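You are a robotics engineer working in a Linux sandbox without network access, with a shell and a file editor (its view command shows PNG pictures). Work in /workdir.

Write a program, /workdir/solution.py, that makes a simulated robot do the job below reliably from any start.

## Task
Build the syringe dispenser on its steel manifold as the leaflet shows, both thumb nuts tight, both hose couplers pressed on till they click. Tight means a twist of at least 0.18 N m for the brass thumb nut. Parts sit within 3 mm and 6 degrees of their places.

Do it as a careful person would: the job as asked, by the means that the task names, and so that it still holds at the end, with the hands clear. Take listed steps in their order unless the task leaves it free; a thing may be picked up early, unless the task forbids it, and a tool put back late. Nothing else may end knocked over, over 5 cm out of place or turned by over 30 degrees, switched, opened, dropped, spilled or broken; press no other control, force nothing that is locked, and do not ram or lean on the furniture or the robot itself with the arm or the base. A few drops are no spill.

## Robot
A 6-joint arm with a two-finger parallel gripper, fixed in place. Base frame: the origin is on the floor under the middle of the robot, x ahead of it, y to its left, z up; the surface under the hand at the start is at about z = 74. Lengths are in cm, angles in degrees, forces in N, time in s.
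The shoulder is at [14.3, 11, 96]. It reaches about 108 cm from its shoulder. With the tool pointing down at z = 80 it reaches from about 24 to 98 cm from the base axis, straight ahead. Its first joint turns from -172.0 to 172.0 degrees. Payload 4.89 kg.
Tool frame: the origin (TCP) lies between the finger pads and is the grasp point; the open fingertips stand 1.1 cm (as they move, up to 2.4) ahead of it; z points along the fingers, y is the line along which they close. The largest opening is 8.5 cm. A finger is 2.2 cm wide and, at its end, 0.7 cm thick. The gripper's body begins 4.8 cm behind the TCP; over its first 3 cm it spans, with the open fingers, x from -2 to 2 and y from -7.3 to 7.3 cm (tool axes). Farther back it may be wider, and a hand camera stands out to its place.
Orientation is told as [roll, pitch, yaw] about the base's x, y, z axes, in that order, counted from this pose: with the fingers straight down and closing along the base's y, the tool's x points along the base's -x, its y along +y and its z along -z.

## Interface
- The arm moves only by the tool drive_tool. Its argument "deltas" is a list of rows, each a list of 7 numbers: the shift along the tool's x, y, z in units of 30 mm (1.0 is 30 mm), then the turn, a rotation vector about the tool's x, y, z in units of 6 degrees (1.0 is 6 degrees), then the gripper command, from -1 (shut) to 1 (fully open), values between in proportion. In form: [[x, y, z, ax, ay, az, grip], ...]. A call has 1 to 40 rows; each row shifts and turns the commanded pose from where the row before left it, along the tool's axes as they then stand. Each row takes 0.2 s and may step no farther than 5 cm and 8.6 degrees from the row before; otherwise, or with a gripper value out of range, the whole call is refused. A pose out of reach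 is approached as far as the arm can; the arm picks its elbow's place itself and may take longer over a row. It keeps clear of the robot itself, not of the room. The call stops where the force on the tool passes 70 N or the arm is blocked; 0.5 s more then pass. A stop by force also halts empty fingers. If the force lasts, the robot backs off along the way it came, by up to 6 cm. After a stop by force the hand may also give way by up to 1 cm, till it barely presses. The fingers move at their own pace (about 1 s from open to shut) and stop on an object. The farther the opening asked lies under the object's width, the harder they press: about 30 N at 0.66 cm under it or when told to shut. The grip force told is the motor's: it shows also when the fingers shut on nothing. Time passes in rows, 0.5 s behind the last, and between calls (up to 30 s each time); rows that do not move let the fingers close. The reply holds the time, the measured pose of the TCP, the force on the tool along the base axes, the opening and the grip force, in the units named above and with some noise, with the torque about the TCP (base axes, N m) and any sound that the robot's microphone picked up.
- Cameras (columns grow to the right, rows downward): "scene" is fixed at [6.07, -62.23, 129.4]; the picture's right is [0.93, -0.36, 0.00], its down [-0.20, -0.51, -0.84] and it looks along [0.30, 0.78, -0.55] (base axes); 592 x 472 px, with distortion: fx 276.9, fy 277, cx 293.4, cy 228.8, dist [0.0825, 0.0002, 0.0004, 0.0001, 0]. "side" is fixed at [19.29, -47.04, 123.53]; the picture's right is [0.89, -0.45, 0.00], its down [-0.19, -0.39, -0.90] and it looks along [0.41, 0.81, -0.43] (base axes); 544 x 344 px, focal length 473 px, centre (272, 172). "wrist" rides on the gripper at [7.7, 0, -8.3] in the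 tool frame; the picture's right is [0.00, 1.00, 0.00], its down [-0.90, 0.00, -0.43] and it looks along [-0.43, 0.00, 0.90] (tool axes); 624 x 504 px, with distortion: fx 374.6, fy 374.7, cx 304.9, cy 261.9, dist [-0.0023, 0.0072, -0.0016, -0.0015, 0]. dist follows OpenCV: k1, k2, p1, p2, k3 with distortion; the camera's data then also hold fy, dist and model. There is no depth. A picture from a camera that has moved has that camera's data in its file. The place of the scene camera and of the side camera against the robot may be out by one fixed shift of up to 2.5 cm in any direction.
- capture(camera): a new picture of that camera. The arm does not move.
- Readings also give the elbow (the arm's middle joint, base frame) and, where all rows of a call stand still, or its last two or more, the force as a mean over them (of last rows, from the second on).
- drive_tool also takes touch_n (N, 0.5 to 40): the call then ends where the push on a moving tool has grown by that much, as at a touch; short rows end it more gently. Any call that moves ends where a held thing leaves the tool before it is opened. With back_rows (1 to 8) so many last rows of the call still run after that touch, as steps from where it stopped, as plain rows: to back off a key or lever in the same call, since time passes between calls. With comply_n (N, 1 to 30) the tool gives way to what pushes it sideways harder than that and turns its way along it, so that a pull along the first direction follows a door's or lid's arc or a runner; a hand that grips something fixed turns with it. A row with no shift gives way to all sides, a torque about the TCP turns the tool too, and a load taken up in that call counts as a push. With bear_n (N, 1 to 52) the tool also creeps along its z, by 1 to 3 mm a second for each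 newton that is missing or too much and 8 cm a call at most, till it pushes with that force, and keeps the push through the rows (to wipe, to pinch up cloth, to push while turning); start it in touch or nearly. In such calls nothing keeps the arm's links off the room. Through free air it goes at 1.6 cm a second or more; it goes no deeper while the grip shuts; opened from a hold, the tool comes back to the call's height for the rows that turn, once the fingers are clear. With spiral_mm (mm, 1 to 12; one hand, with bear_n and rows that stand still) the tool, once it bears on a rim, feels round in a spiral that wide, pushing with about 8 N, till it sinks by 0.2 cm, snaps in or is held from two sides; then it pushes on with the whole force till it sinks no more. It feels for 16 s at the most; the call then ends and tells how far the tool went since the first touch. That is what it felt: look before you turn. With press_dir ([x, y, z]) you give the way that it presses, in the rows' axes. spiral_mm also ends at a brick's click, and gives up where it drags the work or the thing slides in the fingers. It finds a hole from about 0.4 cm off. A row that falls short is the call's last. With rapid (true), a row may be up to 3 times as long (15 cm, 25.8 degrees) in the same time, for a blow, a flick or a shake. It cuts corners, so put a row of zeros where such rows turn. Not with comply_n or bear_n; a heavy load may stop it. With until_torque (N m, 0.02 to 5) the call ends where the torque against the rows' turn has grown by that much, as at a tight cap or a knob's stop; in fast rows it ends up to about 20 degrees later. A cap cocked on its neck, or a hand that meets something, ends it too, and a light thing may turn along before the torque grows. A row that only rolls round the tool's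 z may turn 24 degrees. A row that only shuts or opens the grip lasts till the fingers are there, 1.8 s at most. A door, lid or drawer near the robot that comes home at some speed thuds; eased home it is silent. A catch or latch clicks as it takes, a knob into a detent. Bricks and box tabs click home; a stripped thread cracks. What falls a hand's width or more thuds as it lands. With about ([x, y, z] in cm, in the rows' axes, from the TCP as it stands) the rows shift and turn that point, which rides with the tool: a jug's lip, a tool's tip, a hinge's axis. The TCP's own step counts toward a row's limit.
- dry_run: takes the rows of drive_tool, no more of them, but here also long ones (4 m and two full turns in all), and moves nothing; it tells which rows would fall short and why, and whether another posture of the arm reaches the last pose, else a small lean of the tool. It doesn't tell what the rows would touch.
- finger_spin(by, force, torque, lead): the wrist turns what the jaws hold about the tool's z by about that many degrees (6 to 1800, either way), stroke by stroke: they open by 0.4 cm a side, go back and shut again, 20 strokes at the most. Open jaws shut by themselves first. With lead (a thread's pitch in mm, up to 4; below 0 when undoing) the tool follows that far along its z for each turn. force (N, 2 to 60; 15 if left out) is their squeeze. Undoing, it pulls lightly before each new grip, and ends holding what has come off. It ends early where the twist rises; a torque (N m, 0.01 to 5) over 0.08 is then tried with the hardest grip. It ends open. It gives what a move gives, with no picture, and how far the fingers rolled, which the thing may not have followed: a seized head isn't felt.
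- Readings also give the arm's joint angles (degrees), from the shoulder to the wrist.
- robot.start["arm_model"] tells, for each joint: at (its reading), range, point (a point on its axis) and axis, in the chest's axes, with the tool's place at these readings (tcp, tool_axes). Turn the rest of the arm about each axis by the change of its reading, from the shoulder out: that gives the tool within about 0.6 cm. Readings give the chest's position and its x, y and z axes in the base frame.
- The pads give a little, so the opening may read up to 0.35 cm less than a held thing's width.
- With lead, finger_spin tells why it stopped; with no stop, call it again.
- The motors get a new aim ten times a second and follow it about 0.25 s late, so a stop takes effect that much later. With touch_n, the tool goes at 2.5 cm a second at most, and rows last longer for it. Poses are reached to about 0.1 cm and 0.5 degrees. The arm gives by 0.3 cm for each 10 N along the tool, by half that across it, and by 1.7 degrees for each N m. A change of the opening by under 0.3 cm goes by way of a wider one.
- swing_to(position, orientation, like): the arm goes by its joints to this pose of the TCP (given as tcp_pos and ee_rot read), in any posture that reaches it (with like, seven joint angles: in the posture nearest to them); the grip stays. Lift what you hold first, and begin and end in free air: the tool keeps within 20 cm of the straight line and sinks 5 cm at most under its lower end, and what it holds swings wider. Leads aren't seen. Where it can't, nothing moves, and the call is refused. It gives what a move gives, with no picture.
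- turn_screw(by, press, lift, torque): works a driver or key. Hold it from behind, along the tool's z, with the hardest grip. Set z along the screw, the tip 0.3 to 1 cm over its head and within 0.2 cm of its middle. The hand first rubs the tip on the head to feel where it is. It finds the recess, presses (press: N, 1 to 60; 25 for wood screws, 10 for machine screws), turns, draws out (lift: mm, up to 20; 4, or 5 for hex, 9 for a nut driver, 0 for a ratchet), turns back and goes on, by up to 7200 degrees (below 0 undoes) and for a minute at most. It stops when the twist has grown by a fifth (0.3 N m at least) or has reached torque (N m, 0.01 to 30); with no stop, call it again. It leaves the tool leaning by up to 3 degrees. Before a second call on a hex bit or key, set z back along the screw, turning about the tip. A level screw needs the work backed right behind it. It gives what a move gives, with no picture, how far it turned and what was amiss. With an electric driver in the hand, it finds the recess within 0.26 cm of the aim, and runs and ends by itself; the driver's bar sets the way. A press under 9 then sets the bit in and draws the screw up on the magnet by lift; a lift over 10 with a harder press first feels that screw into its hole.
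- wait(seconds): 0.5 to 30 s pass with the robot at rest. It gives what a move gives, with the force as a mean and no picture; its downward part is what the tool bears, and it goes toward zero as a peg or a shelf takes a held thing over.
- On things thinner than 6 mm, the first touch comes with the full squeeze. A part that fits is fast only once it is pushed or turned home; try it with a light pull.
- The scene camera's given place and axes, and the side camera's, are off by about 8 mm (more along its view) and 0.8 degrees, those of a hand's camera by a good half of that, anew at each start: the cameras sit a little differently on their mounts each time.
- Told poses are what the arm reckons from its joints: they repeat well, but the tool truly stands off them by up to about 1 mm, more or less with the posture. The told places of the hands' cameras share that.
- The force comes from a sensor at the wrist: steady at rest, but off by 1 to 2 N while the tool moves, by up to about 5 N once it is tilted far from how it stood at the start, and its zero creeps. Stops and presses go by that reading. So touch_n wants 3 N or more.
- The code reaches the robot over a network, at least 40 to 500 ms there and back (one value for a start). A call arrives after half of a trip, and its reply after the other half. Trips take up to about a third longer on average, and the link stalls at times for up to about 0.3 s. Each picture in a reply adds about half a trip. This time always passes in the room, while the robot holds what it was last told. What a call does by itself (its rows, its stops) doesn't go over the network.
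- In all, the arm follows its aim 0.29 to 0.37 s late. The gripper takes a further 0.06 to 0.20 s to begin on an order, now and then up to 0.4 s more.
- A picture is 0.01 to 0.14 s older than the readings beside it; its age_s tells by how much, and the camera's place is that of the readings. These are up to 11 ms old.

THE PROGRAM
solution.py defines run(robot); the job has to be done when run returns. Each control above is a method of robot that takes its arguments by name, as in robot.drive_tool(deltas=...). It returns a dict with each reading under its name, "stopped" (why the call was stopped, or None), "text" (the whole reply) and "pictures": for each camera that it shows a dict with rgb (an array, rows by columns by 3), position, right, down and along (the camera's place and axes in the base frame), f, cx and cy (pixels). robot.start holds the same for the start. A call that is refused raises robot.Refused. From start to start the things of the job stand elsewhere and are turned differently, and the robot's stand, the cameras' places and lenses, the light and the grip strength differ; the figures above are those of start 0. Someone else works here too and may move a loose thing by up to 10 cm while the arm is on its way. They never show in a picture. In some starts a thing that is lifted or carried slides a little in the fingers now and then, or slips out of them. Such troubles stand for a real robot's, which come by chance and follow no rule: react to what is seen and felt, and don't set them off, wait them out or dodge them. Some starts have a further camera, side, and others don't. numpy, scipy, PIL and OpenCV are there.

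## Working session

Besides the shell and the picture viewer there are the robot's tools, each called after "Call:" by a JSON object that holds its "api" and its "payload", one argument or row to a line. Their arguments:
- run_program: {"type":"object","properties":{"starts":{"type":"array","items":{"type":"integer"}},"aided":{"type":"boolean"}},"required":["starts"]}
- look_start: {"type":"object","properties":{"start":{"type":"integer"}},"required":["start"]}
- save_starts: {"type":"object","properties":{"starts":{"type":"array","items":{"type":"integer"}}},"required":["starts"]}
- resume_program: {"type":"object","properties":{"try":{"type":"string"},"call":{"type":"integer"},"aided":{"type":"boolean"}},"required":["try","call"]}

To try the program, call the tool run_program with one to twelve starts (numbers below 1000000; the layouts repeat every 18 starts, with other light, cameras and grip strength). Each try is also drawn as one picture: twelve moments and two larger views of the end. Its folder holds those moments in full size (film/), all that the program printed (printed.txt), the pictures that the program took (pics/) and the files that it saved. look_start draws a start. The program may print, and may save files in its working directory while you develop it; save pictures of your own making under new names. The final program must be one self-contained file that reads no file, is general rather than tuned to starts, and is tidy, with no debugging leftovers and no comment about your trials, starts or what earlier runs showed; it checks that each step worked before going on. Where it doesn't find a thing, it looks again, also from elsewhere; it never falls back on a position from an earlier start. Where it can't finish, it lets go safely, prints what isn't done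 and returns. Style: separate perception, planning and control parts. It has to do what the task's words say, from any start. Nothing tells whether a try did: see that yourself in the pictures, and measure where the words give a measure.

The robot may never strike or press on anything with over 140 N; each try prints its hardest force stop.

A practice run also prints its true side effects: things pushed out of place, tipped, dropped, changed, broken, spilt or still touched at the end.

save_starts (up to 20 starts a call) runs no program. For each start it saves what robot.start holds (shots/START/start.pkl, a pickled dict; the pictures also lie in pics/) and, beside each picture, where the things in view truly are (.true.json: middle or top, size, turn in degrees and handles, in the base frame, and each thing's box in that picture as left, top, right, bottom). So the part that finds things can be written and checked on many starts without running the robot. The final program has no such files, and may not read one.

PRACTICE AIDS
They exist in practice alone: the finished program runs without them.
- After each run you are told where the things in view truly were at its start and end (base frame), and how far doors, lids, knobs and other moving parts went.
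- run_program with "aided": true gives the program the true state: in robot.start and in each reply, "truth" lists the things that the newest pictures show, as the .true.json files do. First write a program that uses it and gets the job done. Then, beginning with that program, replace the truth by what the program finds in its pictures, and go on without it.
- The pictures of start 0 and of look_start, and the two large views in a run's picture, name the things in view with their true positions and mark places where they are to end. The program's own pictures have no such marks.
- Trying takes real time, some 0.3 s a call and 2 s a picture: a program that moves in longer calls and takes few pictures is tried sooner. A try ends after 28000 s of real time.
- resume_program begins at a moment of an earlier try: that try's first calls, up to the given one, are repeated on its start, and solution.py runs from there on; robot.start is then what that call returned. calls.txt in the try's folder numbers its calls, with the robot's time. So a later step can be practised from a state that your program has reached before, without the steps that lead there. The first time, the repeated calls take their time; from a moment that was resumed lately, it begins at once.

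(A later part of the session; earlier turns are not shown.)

```bash
cd /workdir && wc -l dev/src/*.py dev/*.py && cat dev/src/00_head.py dev/src/10_models.py
```

```text
    21 dev/src/00_head.py
   315 dev/src/10_models.py
   273 dev/src/20_perception.py
   381 dev/src/25_survey.py
   340 dev/src/30_planning.py
   131 dev/src/40_control.py
   397 dev/src/50_job.py
    35 dev/base.py
     7 dev/build.py
     6 dev/ed.py
    15 dev/lg.py
    76 dev/lib.py
    17 dev/meas1.py
    20 dev/meas2.py
    19 dev/meas3.py
    29 dev/meas4.py
     9 dev/meas5.py
   112 dev/meas_core.py
    15 dev/mont.py
    11 dev/slides.py
  1633 dev/solution_v1.py
    18 dev/t_cal.py
    30 dev/t_col.py
     8 dev/t_col2.py
    19 dev/t_plan.py
    36 dev/t_sur.py
    95 dev/wrap.py
  4068 total
"""Builds the syringe dispenser on its manifold, in the order of the leaflet.

The file has five parts:
  models      shapes of the parts, the fixtures and the hand
  perception  finds those shapes in the pictures of the wrist camera
  planning    chooses grasps, placings and paths that keep clear of the things found
  control     moves the arm, and feels for contacts
  job         the steps of the leaflet, each with its check

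Lengths are in cm, angles in degrees, forces in N, torques in N m.
"""
import contextlib
import functools
import itertools
import re
from dataclasses import dataclass, field

import cv2
import numpy as np
from scipy.linalg import block_diag
from scipy.spatial.transform import Rotation
# ======================================================================================
# Models
# ======================================================================================

TABLE = 74.0
X, Y, Z = np.eye(3)
FINGERS_DOWN = np.diag([-1.0, 1.0, -1.0])
OPEN = 8.5


def unit(v):
    return v / np.maximum(np.linalg.norm(v, axis=-1, keepdims=True), 1e-9)


def turn(vector):
    """The matrix of a rotation vector in degrees (or the matrices of several)."""
    return Rotation.from_rotvec(vector, degrees=True).as_matrix()


def turn_of(matrix):
    return Rotation.from_matrix(matrix).as_rotvec(degrees=True)


def angle_between(a, b):
    return np.degrees(np.arccos(np.clip(unit(a) @ unit(b), -1, 1)))


def turn_onto(a, b):
    """The shortest rotation that takes the direction a to the direction b."""
    axis = np.cross(a, b)
    if np.linalg.norm(axis) < 1e-6:
        axis = np.cross(a, X if abs(a[0]) < 0.9 else Y)
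    return turn(unit(axis) * angle_between(a, b))


class Pose:
    def __init__(self, p=(0, 0, 0), R=np.eye(3)):
        self.p, self.R = np.array(p, float), np.array(R, float)

    def __matmul__(self, other):
        return Pose(self.apply(other.p), self.R @ other.R)

    def apply(self, points):
        return np.asarray(points) @ self.R.T + self.p

    def local(self, points):
        return (np.asarray(points) - self.p) @ self.R

    def inverse(self):
        return Pose(-self.p @ self.R, self.R.T)

    def shifted(self, by):
        return Pose(self.p + by, self.R)

    def twisted(self, twist, pivot):
        """Turned about the pivot by twist[3:], then shifted by twist[:3]."""
        R = turn(twist[3:])
        return Pose(pivot + R @ (self.p - pivot) + twist[:3], R @ self.R)


def circle(r, z, n=8, x=0.0, y=0.0):
    a = np.arange(n) * 2 * np.pi / n
    return np.c_[x + r * np.cos(a), y + r * np.sin(a), np.full(n, float(z))]


def lattice(*axes):
    return np.array(list(itertools.product(*(np.atleast_1d(a) for a in axes))), float)


def line_edge(a, b, n):
    """Points along a straight edge, each followed by the edge's direction."""
    a, b = np.array(a, float), np.array(b, float)
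    steps = (np.arange(n)[:, None] + 0.5) / n
    return np.c_[a + steps * (b - a), np.tile(unit(b - a), (n, 1))]


def round_edge(r, z, x=0.0, y=0.0):
    n = int(12 + 20 * r)
    return np.c_[circle(r, z, n, x, y), np.cross(Z, circle(1.0, 0.0, n))]


@dataclass
class Cylinder:
    """Upright in the frame of its thing. 'shows' names the edges worth looking for."""
    r: float
    z0: float
    z1: float
    x: float = 0.0
    y: float = 0.0
    shows: str = "top side foot"

    def hull(self):
        return np.vstack([circle(self.r, z, 12, self.x, self.y) for z in (self.z0, self.z1)])

    def distance(self, points):
        out = np.hypot(points[..., 0] - self.x, points[..., 1] - self.y) - self.r
        up = np.maximum(self.z0 - points[..., 2], points[..., 2] - self.z1)
        return np.hypot(out.clip(0), up.clip(0)) + np.maximum(out, up).clip(None, 0)

    def hides(self, points, eye):
        ray, start = eye - points + 1e-9, points[:, :2] - (self.x, self.y)
        a, b = (ray[:, :2] ** 2).sum(1), (start * ray[:, :2]).sum(1)
        root = np.sqrt((b * b - a * ((start ** 2).sum(1) - (self.r - 0.01) ** 2)).clip(0))
        ends = (np.array([[self.z0 + 0.02], [self.z1 - 0.02]]) - points[:, 2]) / ray[:, 2]
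        enter = np.maximum((-b - root) / a, ends.min(0)).clip(0)
        return enter < np.minimum((-b + root) / a, ends.max(0)).clip(None, 1)

    def edges(self, eye):
        found = [round_edge(self.r, z, self.x, self.y)
                 for name, z in (("top", self.z1), ("foot", self.z0)) if name in self.shows]
        reach = np.hypot(eye[0] - self.x, eye[1] - self.y)
        if "side" in self.shows and reach > 1.5 * self.r:
            towards = np.arctan2(eye[1] - self.y, eye[0] - self.x)
            for a in towards + np.array([-1, 1]) * np.arccos(self.r / reach):
                x, y = self.x + self.r * np.cos(a), self.y + self.r * np.sin(a)
                count = int(2 + 2.5 * (self.z1 - self.z0))
                found.append(line_edge((x, y, self.z0), (x, y, self.z1), count))
        return found


class Box:
    def __init__(self, x, y, z, shows="top side foot"):
        """Each extent is a pair of bounds, or a half width about zero."""
        bounds = [sorted(e) if np.ndim(e) else (-e, e) for e in (x, y, z)]
        self.low, self.high = np.array(bounds, float).T
        self.shows = shows

    def hull(self):
        return lattice(*zip(self.low, self.high))

    def distance(self, points):
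        out = np.maximum(self.low - points, points - self.high)
        return np.linalg.norm(out.clip(0), axis=-1) + out.max(-1).clip(None, 0)

    def hides(self, points, eye):
        ray = eye - points + 1e-9
        a, b = (self.low + 0.02 - points) / ray, (self.high - 0.02 - points) / ray
        return np.minimum(a, b).max(1).clip(0) < np.maximum(a, b).min(1).clip(None, 1)

    def edges(self, eye):
        (x0, y0, z0), (x1, y1, z1) = self.low, self.high
        corners = [(x0, y0), (x1, y0), (x1, y1), (x0, y1)]
        lines = []
        for a, b in zip(corners, corners[1:] + corners[:1]):
            lines += [("top", (*a, z1), (*b, z1)), ("foot", (*a, z0), (*b, z0)), ("side", (*a, z0), (*a, z1))]
        return [line_edge(a, b, int(min(30, 2 + 1.5 * np.linalg.norm(np.subtract(a, b)))))
                for name, a, b in lines if name in self.shows]


@dataclass(eq=False)
class Kind:
    """A kind of thing. Its frame lies in the middle of its foot, z up.

    marks:  edges drawn on it, such as holes and labels
    probes: (colour, weight, points): where a picture of it has a colour, or lacks it
    convincing: the least merit at which it counts as seen
    reversible: whether it is the same either way up
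    """
    name: str
    solids: list
    marks: list = field(default_factory=list)
    probes: list = field(default_factory=list)
    convincing: float = 1.35
    reversible: bool = False

    def __post_init__(self):
        self.hull = np.vstack([solid.hull() for solid in self.solids])
        self.middle = (self.hull.min(0) + self.hull.max(0)) / 2
        self.size = np.ptp(self.hull, axis=0)
        self.radius = np.linalg.norm(self.hull - self.middle, axis=1).max()
        self.round = all(isinstance(solid, Cylinder) for solid in self.solids)
        spine = self.size * (Z if self.round else X)
        self.core = self.middle + np.outer(np.linspace(-0.2, 0.35, 5), spine)

    def edges(self, eye):
        return np.vstack([edge for solid in self.solids for edge in solid.edges(eye)] + self.marks)


class Thing:
    """A thing at a pose: in the base frame, or in the tool frame while it rides with the hand."""

    def __init__(self, kind, pose, riding=False):
        self.kind, self.pose, self.riding = kind, pose, riding

    @property
    def axis(self):
        return self.pose.R[:, 2]

    @property
    def middle(self):
        return self.pose.apply(self.kind.middle)

    @property
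    def pivot(self):
        return np.zeros(3) if self.riding else self.middle

    def reversed(self):
        """Its pose when turned over in its place."""
        return self.pose @ Pose(self.kind.size[2] * Z, turn(180 * Y))

    def placed(self, tool):
        """Its pose in the base frame, with the tool at that pose."""
        return tool @ self.pose if self.riding else self.pose

    def distance(self, points):
        local = self.pose.local(points)
        return np.min([solid.distance(local) for solid in self.kind.solids], axis=0)


SPIGOTS = (-5.4, -1.8, 1.8, 5.4)
STUDS = (-9.0, 9.0)
ROW = 1.0
PORTS = {"blue": (-3.6, -2.2), "red": (3.6, -2.2)}
DECK = 2.6
RACK_HOLES = (-6.9, -2.3, 2.3, 6.9)
PEGS = lattice((-5.6, 0.0, 5.6), (-3.0, 3.0), 1.2)


def border(half_x, half_y, z):
    """Points round a rectangle."""
    return np.vstack([lattice(np.linspace(-half_x, half_x, 7)[1:-1], (-half_y, half_y), z),
                      lattice((-half_x, half_x), np.linspace(-half_y, half_y, 5)[1:-1], z)])


def coupler(colour):
    return Kind(f"{colour} coupler",
                [Cylinder(0.8, 0.0, 1.8), Cylinder(0.33, 1.8, 2.9, shows=""), Cylinder(0.27, 2.9, 3.2, shows="top")],
                probes=[(colour, 1, np.vstack([circle(0.5, 0.5, 4), circle(0.55, 1.3, 6)])),
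                        (colour, -1, circle(1.5, 1.0))])


MANIFOLD = Kind(
    "manifold",
    [Box(10.5, 3.6, (0, DECK), shows="top")]
    + [Cylinder(0.34, DECK, DECK + 2.0, x, ROW, "top side") for x in SPIGOTS]
    + [Cylinder(0.26, DECK, 11.2, x, ROW, "top side") for x in STUDS]
    + [Cylinder(0.4, DECK, DECK + 1.0, x, y, "top side") for x, y in PORTS.values()],
    [round_edge(1.13, DECK, x, y) for x, y in PORTS.values()],
    [(colour, 0.3, circle(0.75, DECK, 6, x, y)) for colour, (x, y) in PORTS.items()]
    + [("steel", 0.4, border(9.8, 2.9, DECK)), ("steel", -0.3, border(11.8, 4.9, DECK))],
    convincing=1.1)
RACK = Kind("plunger rack", [Box(9.35, 2.5, (0, 3.3))], [],
            [("steel", 1, np.vstack([border(8.9, 2.1, z) for z in (0.0, 3.0)])),
             ("steel", -1, np.vstack([border(10.3, 3.4, z) for z in (0.0, 3.3)]))], convincing=1.0)
BOARD = Kind("peg board",
             [Box(8.4, 5.4, (0, 1.2))] + [Cylinder(0.3, 1.2, 2.7, x, y, "") for x, y, _ in PEGS], [],
             [("grey", 1, np.vstack([border(7.8, 4.8, 1.2), border(3.0, 1.5, 1.2)])),
              ("grey", -1, border(9.3, 6.3, 1.0))], convincing=1.1)
REST = Kind("rest",
            [Box(4.9, 6.0, (0, 0.5), shows="top")] + [Box((x - 0.35, x + 0.35), 6.0, (0.5, 1.6)) for x in (-3.5, 3.5)],
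            [], [("grey", 1, lattice((-4.3, -2, 0, 2, 4.3), (-1, 0, 1), 0.5)),
                 ("bare", -1, lattice((-4.3, 0, 4.3), (-5.4, -3.5, 3.5, 5.4), 0.5)),
                 ("grey", -1, border(5.8, 7.0, 0.5))], convincing=0.9)
LEAFLET = Kind("leaflet", [Box(21.0, (0, 0.3), (0, 29.7))], [],
               [("paper", 1, lattice(np.linspace(-20.2, 20.2, 12), 0, (0.8, 2.0))),
                ("bare", -1, lattice(np.linspace(-20.2, 20.2, 12), 0, (0.8, 4.0))),
                ("paper", -0.5, lattice(np.linspace(-20, 20, 10), -0.6, -0.9)),
                ("paper", -0.5, lattice((-22, 22), 0, (0.8, 2.0, 4.0)))])
LEAFLET_LEAN = 30.0

RING = Kind("seal ring", [Cylinder(0.95, 0.0, 1.0)], [round_edge(0.43, z) for z in (0.0, 1.0)],
            [("black", 1, circle(0.62, 0.5)), ("black", -1, circle(1.6, 0.5))], reversible=True)
BARREL = Kind("barrel", [Cylinder(0.89, 0.0, 5.58), Cylinder(0.67, 5.58, 6.3, shows="top side")],
              [round_edge(0.55, 6.3)],
              [("amber", 1, np.vstack([circle(0.35, z, 3) for z in (0.6, 1.7, 2.8, 3.9, 5.0)])),
               ("amber", -1, np.vstack([circle(1.7, z, 6) for z in (1.5, 4.0)])),
               ("steel", 0.25, circle(0.5, 6.0, 4))], convincing=1.25)
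SLEEVE = Kind("spacer sleeve", [Cylinder(0.8, 0.0, 6.6)], [round_edge(0.35, z) for z in (0.0, 6.6)],
              [("white", 1, np.vstack([circle(0.45, z, 3) for z in (1.0, 2.3, 3.6, 4.9, 6.2)])),
               ("white", -1, np.vstack([circle(1.6, z, 6) for z in (2.0, 5.0)]))], convincing=1.15, reversible=True)
PLUNGER = Kind("plunger",
               [Cylinder(0.38, 0.03, 4.0, shows="side foot"), Cylinder(0.79, 4.05, 5.38),
                Cylinder(0.28, 5.38, 6.66, shows="top side")], [],
               [("steel", 1, np.vstack([circle(0.45, 4.7, 4), lattice(0, 0, (0.5, 1.5, 2.5, 3.5, 6.0))])),
                ("steel", -1, np.vstack([circle(1.0, 1.0, 4), circle(1.6, 4.7, 6)]))], convincing=1.15)
NUT = Kind("thumb nut", [Cylinder(0.8, 0.0, 0.5, shows="side foot"), Cylinder(1.3, 0.5, 1.4)],
           [round_edge(0.6, 1.4), round_edge(0.3, 1.4), round_edge(0.3, 0.0)],
           [("brass", 1, circle(0.95, 1.0)), ("brass", -1, circle(2.0, 1.0))])
PLATE = Kind("clamp plate", [Box(10.5, 1.6, (0, 0.6))],
             [round_edge(0.74, 0.6, x) for x in SPIGOTS] + [round_edge(0.365, 0.6, x) for x in STUDS],
             [("blue", 1, lattice((-10, -7.3, -3.6, 0, 3.6, 7.3, 10), (-1.1, 1.1), 0.5)),
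              ("blue", -1, border(11.3, 2.4, 0.5))])
BAR = Kind("drive bar", [Box(6.6, 1.1, (0, 1.0))], [round_edge(0.385, 1.0, x) for x in SPIGOTS],
           [("orange", 1, lattice((-6.2, -3.6, 0, 3.6, 6.2), (-0.65, 0.65), 0.8)),
            ("orange", -1, border(7.4, 1.9, 0.8))])
COUPLERS = {colour: coupler(colour) for colour in PORTS}


def fingertip(gap):
    """How far the fingertips stand ahead of the TCP: they swing on links as they close."""
    return 2.44 - 5.7 + np.sqrt(5.7 ** 2 - (gap / 2 - 0.55) ** 2)


def hand(gap):
    """The gripper at an opening, with its camera, in the tool frame."""
    tip, inner = fingertip(gap), gap / 2
    solids = [Box(2.0, 6.3 + 0.12 * gap, (-9.0, -5.3), ""), Box(3.8, 3.8, (-14.2, -9.0), ""),
              Box((-5.3, -3.0), 2.0, (-12.0, -7.8), "")]
    marks, dark, light = [], [], []
    for side in (-1, 1):
        solids += [Box(1.1, (side * inner, side * (inner + 0.66)), (tip - 3.75, tip), ""),
                   Box(0.75, (side * (inner + 0.66), side * (inner + 1.35)), (tip - 3.75, tip - 0.65), ""),
                   Box(1.5, (side * (inner + 0.2), side * (inner + 3.1)), (tip - 5.5, tip - 3.3), ""),
                   Box(2.0, (side * (0.7 * inner + 0.3), side * (5.6 + 0.2 * gap)), (-5.3, tip - 5.3), "")]
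        marks += [line_edge((1.1, side * y, tip - 3.4), (1.1, side * y, tip - 0.5), 14) for y in (inner, inner + 0.66)]
        marks += [line_edge((-1.1, side * inner, tip - 3.0), (-1.1, side * inner, tip - 0.5), 14),
                  line_edge((-0.7, side * inner, tip), (0.7, side * inner, tip), 10)]
        dark += [lattice((-0.85, 0.0, 0.7), side * inner, tip - np.array([0.3, 1.2, 2.2]))]
        light += [lattice(-1.4, side * inner, tip - np.array([0.3, 1.2, 2.2])),
                  lattice((-0.7, 0.0, 0.7), side * inner, tip + 0.35)]
    probes = [("black", 1, np.vstack(dark)), ("black", -1, np.vstack(light))]
    return Thing(Kind("hand", solids, marks, probes), Pose(), riding=True)


CAMERA_BODY = Box((3.0, 9.8), 1.8, (-12.5, -7.6))
```

```bash
cd /workdir && cat dev/src/20_perception.py
```

```text
# ======================================================================================
# Perception
# ======================================================================================

def ramp(value, start, end):
    """0 at start, 1 at end, and level beyond them."""
    return np.clip((value - start) / (end - start), 0, 1)


def sample(image, pixels, how=cv2.INTER_LINEAR):
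    """The values of an image at an array of (column, row) places; zero outside it."""
    flat = pixels.reshape(-1, 2).astype(np.float32)
    padded = np.resize(flat, (-(-len(flat) // 256), 256, 2)) if len(flat) else np.zeros((1, 1, 2), np.float32)
    values = cv2.remap(image, padded, None, how).reshape(padded[..., 0].size, -1)[:len(flat)]
    return values.reshape(pixels.shape[:-1] + image.shape[2:]).astype(np.float32)


def band(value, low, high, soft):
    return ramp(value, low - soft, low + soft) * ramp(value, high + soft, high - soft)


def tint_of(rgb):
    """Red and blue against green, which light and shade leave unchanged."""
    logs = np.log(rgb + np.float32(4))
    return logs[..., ::2] - logs[..., 1:2]


def table_tint(views):
    """The tint of the table: the yellowest one that fills a good share of the pictures."""
    tints = np.vstack([tint_of(view.rgb[::3, ::3])[view.rgb[::3, ::3].mean(2) > 70] for view in views])
    counts = np.histogram2d(*tints.T, bins=160, range=[(-0.8, 0.8)] * 2)[0]
    share = cv2.boxFilter(counts / len(tints), -1, (5, 5), normalize=False)
    peaks = np.argwhere((share == cv2.dilate(share, np.ones((7, 7)))) & (share >= min(0.1, share.max())))
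    peak = peaks[np.argmax(peaks[:, 0] - peaks[:, 1])] / 100 - 0.795
    return np.median(tints[(abs(tints - peak) < 0.04).all(1)], axis=0)


def colour_maps(rgb, tint):
    """For each colour name, how well each pixel fits it (0 to 255), judged against the table."""
    u, v = cv2.split(tint_of(rgb) - tint.astype(np.float32))
    depth, hue = np.hypot(u, v), np.degrees(np.arctan2(v, u))
    level = np.log(rgb.mean(2, np.float32) + 4)
    level -= np.median(level[depth < 0.04]) if (depth < 0.04).mean() > 0.02 else 5.0
    cool = 5.0 * v - 2.1 * u
    neutral = band(cool, 0.5, 2.0, 0.12) * ramp(abs(0.92 * u + 0.38 * v), 0.12, 0.07)
    maps = {"bare": ramp(depth, 0.1, 0.06) * ramp(level, -1.0, -0.7),
            "black": ramp(level, -0.65, -0.95) * ramp(depth, 0.45, 0.3),
            "steel": neutral * ramp(level, -0.9, -0.7),
            "grey": neutral * ramp(cool, 0.75, 1.0) * band(level, -1.1, 0.0, 0.12),
            "white": neutral * ramp(level - 0.8 * (cool - 0.8), -0.35, -0.1),
            "paper": band(cool, 0.35, 1.5, 0.1) * ramp(level, -0.15, 0.05),
            "blue": ramp(cool, 2.2, 3.4),
            "red": ramp(depth, 0.3, 0.6) * band(hue, -18, 25, 6),
            "orange": ramp(depth, 0.6, 0.8) * band(hue, -55, -22, 5),
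            "amber": band(depth, 0.13, 0.8, 0.05) * band(hue, -63, -5, 5) * ramp(level, 0.1, -0.1),
            "brass": ramp(depth, 0.15, 0.3) * band(hue, -115, -66, 4)}
    maps["amber"] *= 1 - cv2.dilate(np.maximum(maps["orange"], maps["red"]), np.ones((5, 5)))
    return {name: (255 * fit).astype(np.uint8) for name, fit in maps.items()}


class Camera:
    """The wrist camera: its pose in the tool frame, as told and as measured, and its colour cast."""

    def __init__(self, picture, tool):
        self.told = tool.inverse() @ self.told_pose(picture)
        self.pose = self.told
        self.table_tint = None

    @staticmethod
    def told_pose(picture):
        axes = np.array([picture["right"], picture["down"], picture["along"]]).T
        return Pose(picture["position"], Rotation.from_matrix(axes).as_matrix())

    @property
    def pivot(self):
        return self.pose.p


class View:
    """One picture, freed of distortion, with the tool's pose and what rode with the tool."""
    FINE = 16      # steps of a stored tone to one of the picture

    def __init__(self, picture, camera, gap, held=None):
        self.camera = camera
        self.tool = camera.told_pose(picture) @ camera.told.inverse()
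        self.gap, self.hand = gap, hand(gap)
        self.riders = [self.hand] + ([held] if held else [])
        self.K = np.array([[picture["f"], 0, picture["cx"]], [0, picture.get("fy", picture["f"]), picture["cy"]], [0, 0, 1]])
        self.size = picture["rgb"].shape[1::-1]
        maps = cv2.initUndistortRectifyMap(self.K, np.array(picture.get("dist", np.zeros(5))), None, self.K, self.size, cv2.CV_32FC1)
        rgb = cv2.remap(picture["rgb"].astype(np.float32), *maps, cv2.INTER_CUBIC, borderMode=cv2.BORDER_REPLICATE)
        rgb = cv2.GaussianBlur(rgb.clip(0, 255), (0, 0), 0.6)
        red, green, blue = cv2.split(rgb)
        tones = np.dstack([(red + green + blue) / 3, 1.2 * (red - green), 1.2 * (blue - (red + green) / 2)])
        dx, dy = (cv2.Sobel(tones, -1, *order, scale=0.125) for order in ((1, 0), (0, 1)))
        slopes = cv2.GaussianBlur(np.dstack([(dx * dx).sum(2), (dx * dy).sum(2), (dy * dy).sum(2)]), (0, 0), 0.8)
        self.rgb = rgb.round().astype(np.uint8)
        self.tones, self.slopes = (image.clip(-3e4, 3e4).round().astype(np.int16) for image in (self.FINE * tones, slopes))

    def colours(self):
        return colour_maps(self.rgb, self.camera.table_tint)

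    @property
    def eye(self):
        return self.tool @ self.camera.pose

    def project(self, points):
        local = self.eye.local(points) @ self.K.T
        return local[..., :2] / local[..., 2:].clip(0.5)

    def inside(self, pixels, margin=5):
        return ((pixels > margin) & (pixels < np.array(self.size) - margin - 1)).all(-1)

    def hidden(self, points, things):
        """Which of these points lie behind one of the things."""
        eye = self.eye.p
        rays = unit(points - eye)
        hidden = np.zeros(len(points), bool)
        for thing in things:
            pose = thing.placed(self.tool)
            if np.linalg.norm(np.cross(rays, pose.apply(thing.kind.middle) - eye), axis=1).min() < thing.kind.radius:
                for solid in thing.kind.solids:
                    hidden |= solid.hides(pose.local(points), pose.local(eye))
        return hidden

    def covered(self, things, margin):
        """The pixels that these things cover."""
        mask = np.zeros(self.size[::-1], np.uint8)
        for thing in things:
            for solid in thing.kind.solids:
                corners = self.project(thing.placed(self.tool).apply(solid.hull()))
                cv2.fillConvexPoly(mask, cv2.convexHull(corners.clip(-2e4, 2e4).round().astype(np.int32)), 1)
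        return cv2.dilate(mask, np.ones((2 * margin + 1,) * 2)) > 0


class Outline:
    """The edges of a thing that a view should show, and where it does show edges."""

    def __init__(self, view, thing, others):
        self.view, self.thing = view, thing
        pose = thing.placed(view.tool)
        edges = thing.kind.edges(pose.local(view.eye.p))
        points = pose.apply(edges[:, :3])
        pixels = view.project(points)
        along = view.project(points + 0.01 * edges[:, 3:] @ pose.R.T) - pixels
        blockers = dict.fromkeys([thing, *view.riders, *others])
        seen = view.inside(pixels) & ~view.hidden(points, blockers)
        seen &= np.linalg.norm(along, axis=1) * np.linalg.norm(points - view.eye.p, axis=1) > 0.002 * view.K[0, 0]
        self.points, self.pixels, self.along = edges[seen, :3], pixels[seen], unit(along[seen])
        self.normals = self.along[:, ::-1] * (-1, 1)

    def match(self, reach):
        """Looks across each edge, up to reach pixels, for the nearest clear step in tone."""
        steps = np.arange(-reach - 1.5, reach + 1.51, 0.5)
        across = self.pixels[:, None] + steps[:, None] * self.normals[:, None]
        profile = sum(sample(self.view.tones, across + k * self.along[:, None], cv2.INTER_CUBIC) for k in (-1, 0, 1))
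        profile /= 3 * View.FINE
        slope = np.linalg.norm(profile[:, 2:] - profile[:, :-2], axis=2)
        before, here, after, steps = slope[:, :-2], slope[:, 1:-1], slope[:, 2:], steps[2:-2]
        appeal = ((here >= before) & (here > after)) * np.sqrt(here) * np.exp(-0.5 * (steps / reach) ** 2)
        best = np.arange(len(appeal)), appeal.argmax(1)
        bend = np.minimum(before[best] - 2 * here[best] + after[best], -1e-6)
        self.offsets = steps[best[1]] + np.clip(0.25 * (before[best] - after[best]) / bend, -0.5, 0.5)
        self.weights = ramp(here[best], 2.0, 12.0) * (appeal[best] > 0)
        return self

    def misfit(self):
        pixels = self.view.project(self.thing.placed(self.view.tool).apply(self.points))
        return ((pixels - self.pixels) * self.normals).sum(1) - self.offsets


def adjust(sightings, leeway, others=(), reaches=(4, 2.5, 1.5, 1.5)):
    """Moves things (or the camera) until their edges lie on those of the pictures.

    sightings: pairs of a view and a thing in it
    leeway:    for each body that may move, how far its six pose values are likely to be off,
               or a list of the twists (of likely size) that it may make
    Returns the share of the edges that were found where they should be.
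    """
    starts = [(body, body.pose, body.pivot) for body in leeway]
    modes = block_diag(*(np.diag(ways) if np.ndim(ways) == 1 else ways for ways in leeway.values()))
    modes = modes[modes.any(axis=1)]

    def put(values):
        for (body, pose, pivot), twist in zip(starts, (values @ modes).reshape(-1, 6)):
            body.pose = pose.twisted(twist, pivot)

    def misfit(values):
        put(values)
        return np.concatenate([outline.misfit() for outline in outlines])

    values = np.zeros(len(modes))
    for reach in reaches:
        outlines = [Outline(view, thing, others).match(reach) for view, thing in sightings]
        weights = np.concatenate([outline.weights for outline in outlines])
        errors = misfit(values)
        slopes = np.array([misfit(values + 1e-3 * step) - errors for step in np.eye(len(modes))]).T / 1e-3
        step = np.zeros(len(modes))
        for scale in (reach, reach / 2, reach / 3, reach / 3):
            weighted = slopes.T * weights / (1 + ((errors + slopes @ step) / scale) ** 2)
            step = -np.linalg.solve(weighted @ slopes + np.eye(len(modes)), weighted @ errors + values)
        values = values + step
        errors = misfit(values)
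    return (ramp(weights, 0, 0.3) * (abs(errors) < 1.0)).sum() / max(len(errors), 20)


def rate(thing, views, twists, others=()):
    """How well the views bear out the thing's edges and its colours, for each twist of its pose."""
    turns, pivot = turn(twists[:, 3:]), thing.pivot

    def pixels(view, points):
        moved = np.einsum("nij,mj->nmi", turns, thing.pose.apply(points) - pivot) + pivot + twists[:, None, :3]
        return view.project(view.tool.apply(moved) if thing.riding else moved)

    edges, count = np.zeros(len(twists)), 0
    for view in views:
        outline = Outline(view, thing, others)
        nx, ny = outline.normals[::2].T
        slope = (sample(view.slopes, pixels(view, outline.points[::2])) * np.c_[nx * nx, 2 * nx * ny, ny * ny]).sum(2)
        edges += np.sqrt(slope.clip(0) / (slope.clip(0) + 100)).sum(1)
        count += len(nx)
    colours = np.zeros(len(twists))
    for colour, weight, points in thing.kind.probes:
        total, seen = 0, 0.01
        for view in views:
            placed = thing.placed(view.tool).apply(points)
            blockers = [other for other in (*view.riders, *others) if other is not thing]
            free = view.inside(view.project(placed)) & ~view.hidden(placed, blockers)
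            if weight < 0:
                free &= ~view.hidden(2 * placed - view.eye.p, [thing])
            total += sample(view.colours[colour], pixels(view, points[free])).sum(1) / 255
            seen += free.sum()
        colours += weight * total / seen
    return edges / max(count, 10), colours


def settle(thing, views, span, others=()):
    """Moves a thing to the best of a lattice of poses, within span of its six pose values."""
    nearest = min(np.linalg.norm(thing.placed(view.tool).apply(thing.kind.middle) - view.eye.p) for view in views)
    step = 2.5 * nearest / views[0].K[0, 0] * np.repeat([1.0, 57.3 / thing.kind.radius], 3)
    span = np.array(span, float)
    while span.any():
        counts = np.ceil(span / step)
        coarse = np.prod(2 * counts + 1) > 3000
        if coarse:
            counts = np.minimum(counts, (3000 ** (1 / np.count_nonzero(span)) - 1) // 2)
        twists = lattice(*(np.linspace(-s, s, int(2 * n + 1)) for s, n in zip(span, counts)))
        merit = sum(rate(thing, views, twists, others)) - 0.02 * np.linalg.norm(twists / (span + 1e-9), axis=1)
        thing.pose = thing.pose.twisted(twists[merit.argmax()], thing.pivot)
        span = coarse * np.minimum(1.5 * span / np.maximum(counts, 1), 0.6 * span)


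def locate(thing, views, span, others=()):
    """Fits a thing to the views, searching within span; returns the share of its edges found."""
    settle(thing, views, span, others)
    return adjust([(view, thing) for view in views], {thing: np.array(span) / 2}, others)


def calibrate_on_fingers(camera, views):
    """A first measure of where the camera sits, from where it sees the finger pads."""
    pads = views[0].hand
    settle(pads, views, (2.0, 1.5, 2.6, 0, 0, 0))
    camera.pose, pads.pose = camera.pose.shifted(-pads.pose.p), Pose()
    return adjust([(view, view.hand) for view in views], {camera: (0.3, 0.3, 0.3, 0.3, 0.3, 0.3)}, reaches=(5, 3, 2, 1.5))


def calibrate_on_manifold(camera, views, manifold):
    """The camera's pose on the hand, from the pads and from the manifold seen from several sides."""
    settle(manifold, views, (0.8, 0.8, 0, 0, 0, 3))
    sightings = [(view, thing) for view in views for thing in (manifold, view.hand)]
    leeway = {camera: (0.3, 0.3, 0.3, 1, 1, 1), manifold: (0.5, 0.5, 0.05, 0, 0, 2)}
    return adjust(sightings, leeway, reaches=(8, 6, 4, 3, 2, 1.5, 1.5))
```

```bash
cd /workdir && cat dev/src/25_survey.py
```

```text
def standing(height=0.0, headings=(0,)):
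    """Upright poses over the origin."""
    return [Pose((0, 0, height), turn(Z * heading)) for heading in headings]


def lying(kind, height=0.0):
    """Poses of a round part on its side, with its middle over the origin. A plunger rests on its tip and collar."""
    R = turn(Y * (84 if kind is PLUNGER else 90))
    side = Pose((-R[0] @ kind.middle, 0, height - (kind.hull @ R[2]).min()), R)
    return [Pose(R=turn(Z * heading)) @ side for heading in range(0, 180 if kind.reversible else 360, 10)]


def after_a_fall(kind, height):
    """The attitudes in which a part may come to rest, in groups of alike ones."""
    if not kind.round:
        return [standing(height, range(0, 180, 4))]
    upside_down = [Pose(Z * (height + kind.size[2]), turn(X * 180))]
    return [lying(kind, height)] + [standing(height)] * (kind is not PLUNGER) + [upside_down] * (kind is NUT)


class Evidence:
    """The colours of several views, averaged on level planes over the table.

    Only on the plane that a thing is really in do all views agree on its colour.
    """
    CELL = 0.3

    def __init__(self, views, outline, level, screens=()):
        """Only the ground within the outline counts, and only the pixels that the screens leave free."""
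        self.low, self.level = outline.min(0), level
        self.shape = tuple((np.ptp(outline, axis=0) / self.CELL).astype(int))
        self.views, self.layers = views, {}
        self.free = [(~view.covered([*view.riders, *screens], 3)).astype(np.uint8) for view in views]
        self.ground = cv2.fillConvexPoly(np.zeros(self.shape, np.float32), self.cells(outline), 1)

    def cells(self, points):
        """The polygon of cells round some points."""
        return cv2.convexHull(((points[:, 1::-1] - self.low[::-1]) / self.CELL).round().astype(np.int32))

    def layer(self, colour, height):
        """Indexed by x, then y. The colour 'seen' counts the views that show each cell."""
        key = colour, round(2 * height) / 2
        if key not in self.layers:
            total = np.zeros(self.shape, np.float32)
            for view, free in zip(self.views, self.free):
                eye, corner = view.eye, (*self.low, self.level + key[1])
                plane = view.K @ np.c_[self.CELL * eye.R[1], self.CELL * eye.R[0], eye.local(corner)]
                image = free if colour == "seen" else view.colours[colour] * free
                total += cv2.warpPerspective(image, plane, self.shape[::-1], flags=cv2.INTER_LINEAR | cv2.WARP_INVERSE_MAP)
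            self.layers[key] = total if colour == "seen" else self.ground * total / 255 / (self.layer("seen", height) + 0.2)
        return self.layers[key]

    def score(self, kind, attitude):
        """How well the kind's probes fit with it in that attitude over each cell."""
        total = np.zeros(self.shape, np.float32)
        for colour, weight, points in kind.probes:
            for point in attitude.apply(points):
                shift = np.round(point[:2] / self.CELL).astype(int)
                here = tuple(slice(max(0, -s), max(0, n - max(0, s))) for s, n in zip(shift, self.shape))
                there = tuple(slice(max(0, s), max(0, n - max(0, -s))) for s, n in zip(shift, self.shape))
                total[here] += weight / len(points) * self.layer(colour, max(0.0, point[2]))[there]
        return total

    def candidates(self, kind, attitudes, count, least=0.3, taken=()):
        """The places and attitudes that fit best, apart from the ground of the things in 'taken'."""
        best, which = np.full(self.shape, -9, np.float32), np.zeros(self.shape, int)
        for index, attitude in enumerate(attitudes):
            score = self.score(kind, attitude)
            which[score > best] = index
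            best = np.maximum(best, score)
        for thing in taken:
            border_width = 2.0 if thing.kind is LEAFLET else 0.0
            ground = thing.pose.apply(thing.kind.hull)[:, None] + circle(border_width, 0.0)
            cv2.fillConvexPoly(best, self.cells(ground.reshape(-1, 3)), -9)
        found = []
        while len(found) < count and best.max() > least:
            cell = np.unravel_index(best.argmax(), self.shape)
            found.append(Thing(kind, attitudes[which[cell]].shifted((*(self.low + self.CELL * np.array(cell)), self.level))))
            cv2.circle(best, (int(cell[1]), int(cell[0])), int(0.8 * kind.size[:2].min() / self.CELL) + 2, -9, -1)
        return found

    def table_outline(self):
        """The corners of the bare table top."""
        bare = cv2.morphologyEx((self.layer("bare", 0) > 0.6).astype(np.uint8), cv2.MORPH_OPEN, np.ones((7, 7)))
        patch = max(cv2.findContours(bare, cv2.RETR_EXTERNAL, cv2.CHAIN_APPROX_SIMPLE)[0], key=cv2.contourArea)
        return self.low + self.CELL * cv2.convexHull(patch)[:, 0, ::-1]


def visibility(thing, view, others):
    """The share of a thing that a view shows."""
    points = 0.8 * thing.pose.apply(thing.kind.hull) + 0.2 * thing.middle
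    points = points[::1 + len(points) // 24]
    return np.mean(view.inside(view.project(points)) & ~view.hidden(points, [*view.riders, *others]))


def best_views(thing, views, others, count=7):
    """The views that show the most of a thing, and show it largest."""
    return sorted(views, key=lambda view: -visibility(thing, view, others) ** 2 / np.linalg.norm(view.eye.p - thing.middle))[:count]


def merit(thing, views, others=()):
    """How well the views bear out a thing where it is taken to be: about 1.5 at best."""
    return float(sum(rate(thing, views, np.zeros((1, 6)), others))[0])


def is_seen(thing, share, views, others):
    """Whether a thing that was fitted with that share of its edges is really there."""
    return share > 0.6 or share > 0.4 and merit(thing, views, others) > 0.9 * thing.kind.convincing


def is_upright(thing):
    return thing.axis[2] > 0.9


def is_racked(thing):
    return thing.kind is PLUNGER and is_upright(thing)


def locate_resting(thing, views, shift, others):
    """Fits a thing that rests on something level, or lies propped up, within shift of its place."""
    if not thing.kind.round:
        return locate(thing, views, (shift, shift, 0, 0, 0, 4 * shift), others)
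    if is_upright(thing):
        shift = min(shift, 0.2) if is_racked(thing) else shift
        return locate(thing, views, (shift, shift, 0, 0, 0, 0), others)
    settle(thing, views, (shift, shift, 0, 0, 0, 12 * shift), others)
    leeway = (0.3, 0.3, 0.3, 6, 6, 3) if len(views) > 1 else (0.3, 0.3, 0.02, 0.5, 0.5, 3)
    return adjust([(view, thing) for view in views], {thing: leeway}, others, (5, 4, 3, 2, 1.5))


class Scene:
    """What is known to be on the table."""
    LOOSE = {PLATE: 1, BAR: 1, SLEEVE: 2, BARREL: 4, NUT: 2, COUPLERS["blue"]: 1, COUPLERS["red"]: 1, RING: 4, PLUNGER: 4}
    REACHABLE = lattice((15, 106), (-100, 100))

    def __init__(self):
        self.table = []
        self.level = TABLE
        self.fixtures = {}
        self.loose = []
        self.built = []

    @property
    def manifold(self):
        return self.fixtures.get(MANIFOLD)

    def things(self, but=()):
        return [thing for thing in (*self.fixtures.values(), *self.loose, *self.built) if thing not in but]

    def inland(self, point):
        """How far a point lies inside the table's edge."""
        return cv2.pointPolygonTest(self.table, (float(point[0]), float(point[1])), True)

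    def shelves(self):
        """The things with a flat top that a part may rest on."""
        return [thing for thing in self.things(self.loose) if thing.kind is not LEAFLET and not thing.kind.round]

    def support(self, point):
        """The height of the table, or of the flat top of something, at a point."""
        blocks = [(thing, thing.kind.solids[0]) for thing in self.shelves()]
        return max([self.level] + [thing.pose.p[2] + block.high[2] for thing, block in blocks
                                   if (abs(thing.pose.local(point)[:2]) < block.high[:2]).all()
                                   and thing.pose.p[2] < point[2]])

    def is_pinned(self, part):
        """Whether another part stands or leans on this one."""
        top = part.pose.apply(circle(0.6, part.kind.size[2]))
        return part.kind is RING and any(other.distance(top).min() < 0.15 for other in self.loose if other is not part)

    def seat_pose(self, seat):
        return self.manifold.pose @ Pose(seat.place)

    def sight_seat(self, seat, view):
        """The seat's pose, for a part that goes by others which have play on the manifold."""
        goal = self.seat_pose(seat)
        guides = [part for part in self.built if seat.kind is BAR and part.kind is PLUNGER
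                  or seat.kind is PLUNGER and part.kind is BARREL and np.hypot(*(part.pose.p - goal.p)[:2]) < 1]
        twins = [Thing(part.kind, part.pose) for part in guides]
        for part, twin in zip(guides, twins):
            adjust([(view, twin)], {twin: (0.06, 0.06, 0, 0, 0, 0)}, self.things([part]), (3, 2, 1.5))
        if not twins:
            return goal
        return Pose((*np.mean([twin.pose.p[:2] for twin in twins], axis=0), goal.p[2]), goal.R)

    def part_on(self, seat, views, but=()):
        """The part on a seat, if the views show one there."""
        part, others = Thing(seat.kind, self.seat_pose(seat)), self.things(but)
        share = adjust([(view, part) for view in views], {part: (0.05, 0.05, 0.15, 0, 0, 0)}, others)
        note('confirm', seat.kind.name, round(share, 2), round(merit(part, views, others), 2), self.manifold.pose.local(part.pose.p) - seat.place)
        if is_seen(part, share, views, others) and abs(part.pose.p[2] - self.level - seat.place[2]) < 0.4:
            return Thing(seat.kind, self.seat_pose(seat))
        return None

    def move_manifold(self, pose):
        """Takes a new pose for the manifold, with all that is built on it."""
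        change = pose @ self.manifold.pose.inverse()
        self.manifold.pose = pose
        for thing in self.built:
            thing.pose = change @ thing.pose

    def rank(self, candidates, views, shift, but=()):
        """Fits each candidate to its best views; returns those on the table, best first, with their worth.

        That is their merit, more or less for the share of edges found. A racked plunger is grey on grey.
        """
        ranked, others = [], self.things(but)
        for thing in candidates:
            if self.inland(thing.middle) > -1.0:
                shown = best_views(thing, views, others)
                share = locate_resting(thing, shown, shift, others)
                ranked.append((merit(thing, shown, others) + share - 0.6 + 0.75 * is_racked(thing), thing))
        return sorted(ranked, key=lambda pair: -pair[0])

    def clashes(self, thing, but=()):
        """Whether a thing would take the room of one that is known."""
        core = thing.pose.apply(thing.kind.core)
        return any(other.distance(core).min() < 0.15 for other in self.things(but))

    def find_fixture(self, kind, attitudes, evidence):
        old = self.fixtures.get(kind)
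        taken = [fixture for fixture in self.fixtures.values() if fixture is not old]
        guesses = evidence.candidates(kind, attitudes, 3, 0.1, taken) + ([Thing(kind, old.pose)] if old else [])
        for worth, thing in self.rank(guesses, evidence.views, 1.0, [old]):
            if worth > kind.convincing and not self.clashes(thing, [old, *self.built]):
                if old and kind is MANIFOLD:
                    self.move_manifold(thing.pose)
                else:
                    self.fixtures[kind] = thing
                return True
        return False

    def get_bearings(self, views):
        """Finds the leaflet and the manifold, and adds what is seen of the table to its outline."""
        evidence = Evidence(views, self.REACHABLE, self.level)
        corners = np.vstack([evidence.table_outline(), *self.table])
        self.table = cv2.convexHull(corners.astype(np.float32))[:, 0]
        leans = [Pose(0.3 * Z, turn(Z * heading) @ turn(-X * LEAFLET_LEAN)) for heading in range(-180, 1, 2)]
        self.find_fixture(LEAFLET, leans, Evidence(views, self.table_top(3), self.level))
        return self.find_fixture(MANIFOLD, standing(0, range(0, 360, 4)), self.evidence(views))

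    def table_top(self, margin):
        """The table's outline, moved outward by about that much."""
        middle = (self.table.min(0) + self.table.max(0)) / 2
        return self.table + margin * np.sign(self.table - middle)

    def evidence(self, views):
        return Evidence(views, self.table_top(3), self.level, [self.fixtures[LEAFLET]] if LEAFLET in self.fixtures else [])

    def survey(self, views, held=None, seat=None):
        """Finds the fixtures anew, and all the parts that are neither built in nor held."""
        self.loose = []
        self.get_bearings(views)
        evidence = self.evidence(views)
        for kind in (BOARD, REST, RACK):
            self.find_fixture(kind, standing(0, range(0, 180, 4)), evidence)
        wanted = {kind: total - sum(thing.kind is kind for thing in (*self.built, held) if thing)
                  for kind, total in self.LOOSE.items()}
        for guesses in (self.usual_guesses, self.guesses_on_table, self.guesses_on_fixtures):
            for kind in self.LOOSE:
                if self.count(kind) < wanted[kind]:
                    self.admit(self.rank(guesses(kind, evidence), views, 0.5), wanted[kind])
        if seat and self.count(seat.kind) < wanted[seat.kind]:
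            self.find_over_seat(seat, views)

    def find_over_seat(self, seat, views):
        """Looks for a part that is on its seat, or on its way down to it."""
        others = self.things()
        part = Thing(seat.kind, self.seat_pose(seat).shifted(seat.depth / 2 * Z))
        shown = best_views(part, views, others)
        settle(part, shown, (0, 0, seat.depth / 2, 0, 0, 0), others)
        share = adjust([(view, part) for view in shown], {part: (0.05, 0.05, 0.2, 0, 0, 0)}, others)
        if is_seen(part, share, shown, others):
            self.loose.append(part)

    def count(self, kind):
        return sum(thing.kind is kind for thing in self.loose)

    def supported(self, guesses, height):
        """Those of the guesses at a height that have something there to rest on."""
        return [thing for thing in guesses if abs(self.support(thing.middle) - self.level - height) < 0.2]

    def usual_guesses(self, kind, evidence):
        if kind is PLUNGER:
            holes = [self.fixtures[RACK].pose.apply((x, 0, 0.5)) for x in RACK_HOLES] if RACK in self.fixtures else []
            return [Thing(kind, Pose(hole)) for hole in holes]
        if not kind.round:
            return evidence.candidates(kind, standing(1.6, range(0, 180, 4)), 1)
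        guesses = [thing for height in (0.0, 1.2) for thing in
                   self.supported(evidence.candidates(kind, standing(height), self.LOOSE[kind] + 4), height)]
        if kind is SLEEVE and BOARD in self.fixtures:
            guesses += [Thing(kind, Pose(peg)) for peg in self.fixtures[BOARD].pose.apply(PEGS)]
        if kind is BARREL:
            guesses += evidence.candidates(kind, standing(1.0), 5) + evidence.candidates(kind, lying(kind), 5)
        return guesses

    def guesses_on_table(self, kind, evidence):
        """Where the open table shows what no known thing accounts for."""
        rest = Evidence(evidence.views, self.table_top(-1.0), self.level, self.things())
        return [thing for group in after_a_fall(kind, 0.0) for thing in rest.candidates(kind, group, 4, 0.3, self.fixtures.values())]

    def guesses_on_fixtures(self, kind, evidence):
        heights = {thing.kind.solids[0].high[2] + round(thing.pose.p[2] - self.level, 1) for thing in self.shelves()}
        return [thing for height in heights for group in after_a_fall(kind, height)
                for thing in self.supported(evidence.candidates(kind, group, 4), height)]

    def refind(self, part, views):
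        """Fits a part to close views in all attitudes, and gives it the best; returns whether it is there."""
        kind, height = part.kind, self.support(part.middle) - self.level
        square = part.middle[:2] + (kind.radius + 3.0) * lattice((-1, 1), (-1, 1))
        evidence = Evidence(views, square, self.level, self.things([part]))
        groups = after_a_fall(kind, height)
        if kind.round:
            groups = [[attitude] for group in groups for attitude in group]
        guesses = [Thing(kind, part.pose)] + [thing for group in groups for thing in evidence.candidates(kind, group, 1, 0.2)]
        ranked = self.rank(guesses, views, 0.5, [part])
        note('refind', [(round(w, 2), t.axis.round(1).tolist()) for w, t in ranked[:4]], [(round(w, 2), round(t.axis[2])) for w, t in ranked if abs(t.axis[2]) > .9])
        for worth, thing in ranked:
            if worth > kind.convincing and (is_racked(thing) or not self.clashes(thing, [part])):
                part.pose = thing.pose
                return True
        return False

    def admit(self, ranked, wanted):
        """Takes the convincing ones into the scene. A barrel that stands 1 cm high stands on a ring."""
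        for worth, thing in ranked:
            if self.count(thing.kind) >= wanted or worth < thing.kind.convincing:
                continue
            if not is_racked(thing) and self.clashes(thing):
                continue
            self.loose.append(thing)
            floor = self.support(thing.middle)
            if thing.kind is BARREL and is_upright(thing) and thing.pose.p[2] - floor > 0.5:
                self.loose.append(Thing(RING, Pose((*thing.pose.p[:2], floor))))

    def has_strangers(self, view, point, radius):
        """Whether the view shows something on the table near the point that the scene doesn't know of."""
        ground = [p for p in circle(radius, self.level, 16, *point[:2]) if self.inland(p) > 1.5]
        if len(ground) < 3:
            return False
        area = np.zeros(view.size[::-1], np.uint8)
        cv2.fillConvexPoly(area, cv2.convexHull(view.project(np.array(ground)).round().astype(np.int32)), 1)
        scale = view.K[0, 0] / np.linalg.norm(view.eye.p - point)
        odd = area * (view.colours["bare"] < 60) * ~view.covered([*view.riders, *self.things()], int(0.6 * scale))
        return bool(cv2.erode(odd, np.ones((int(0.55 * scale),) * 2), borderValue=0).any())

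    def refit_manifold(self, view, shift):
        """Brings the manifold's pose up to date from one view; returns the share of its edges found."""
        probe = Thing(MANIFOLD, self.manifold.pose)
        settle(probe, [view], (shift, shift, 0, 0, 0, 3 * shift), self.built)
        share = adjust([(view, probe)], {probe: (0.2, 0.2, 0, 0, 0, 0.5)}, self.things([self.manifold]))
        if share > 0.45:
            self.move_manifold(probe.pose)
        return share


def track_in_hand(held, view, way):
    """Updates the pose of the held part in the hand; returns the share of its edges found.

    One view can hardly tell a shift towards the camera, so the part is only sought along 'way'
    (a direction in the tool frame), and as swung between the pads only if that fits far better.
    """
    def fitted(swings):
        twin = Thing(held.kind, held.pose, riding=True)
        view.riders[1:] = [twin]
        steps = lattice(np.arange(-farthest, 1.51, 0.05), swings)
        twists = steps @ [[*way, 0, 0, 0], [0, 0, 0, 0, 1, 0]]
        best = np.argmax(rate(twin, [view], twists)[0] - 0.04 * abs(steps[:, 0]))
        twin.pose = twin.pose.twisted(twists[best], twin.pivot)
        sway = np.diag((0, 0.05, 0, 0.1, np.ptp(swings) / 20, 0 if held.kind.round else 0.3))
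        return adjust([(view, twin)], {twin: [[*(0.08 * way), 0, 0, 0], *sway]}, reaches=(3, 2, 1.5)), twin.pose

    farthest = 1.5 if view.gap > held.kind.size[:2].min() - 0.3 else 2.6
    slid, swung = fitted([0.0]), fitted(np.arange(-30, 31, 2.0))
    note('slid', round(slid[0], 2), slid[1].p - held.pose.p, 'swung', round(swung[0], 2), turn_of(swung[1].R @ slid[1].R.T)[1].round(1))
    if swung[0] > slid[0] + 0.3:
        share, held.pose = swung
    else:
        moved = (slid[1].p - held.pose.p) @ way
        share, held.pose = slid[0], slid[1].shifted(-moved * way * (abs(moved) < 0.16))
    view.riders[1:] = [held]
    return share
```

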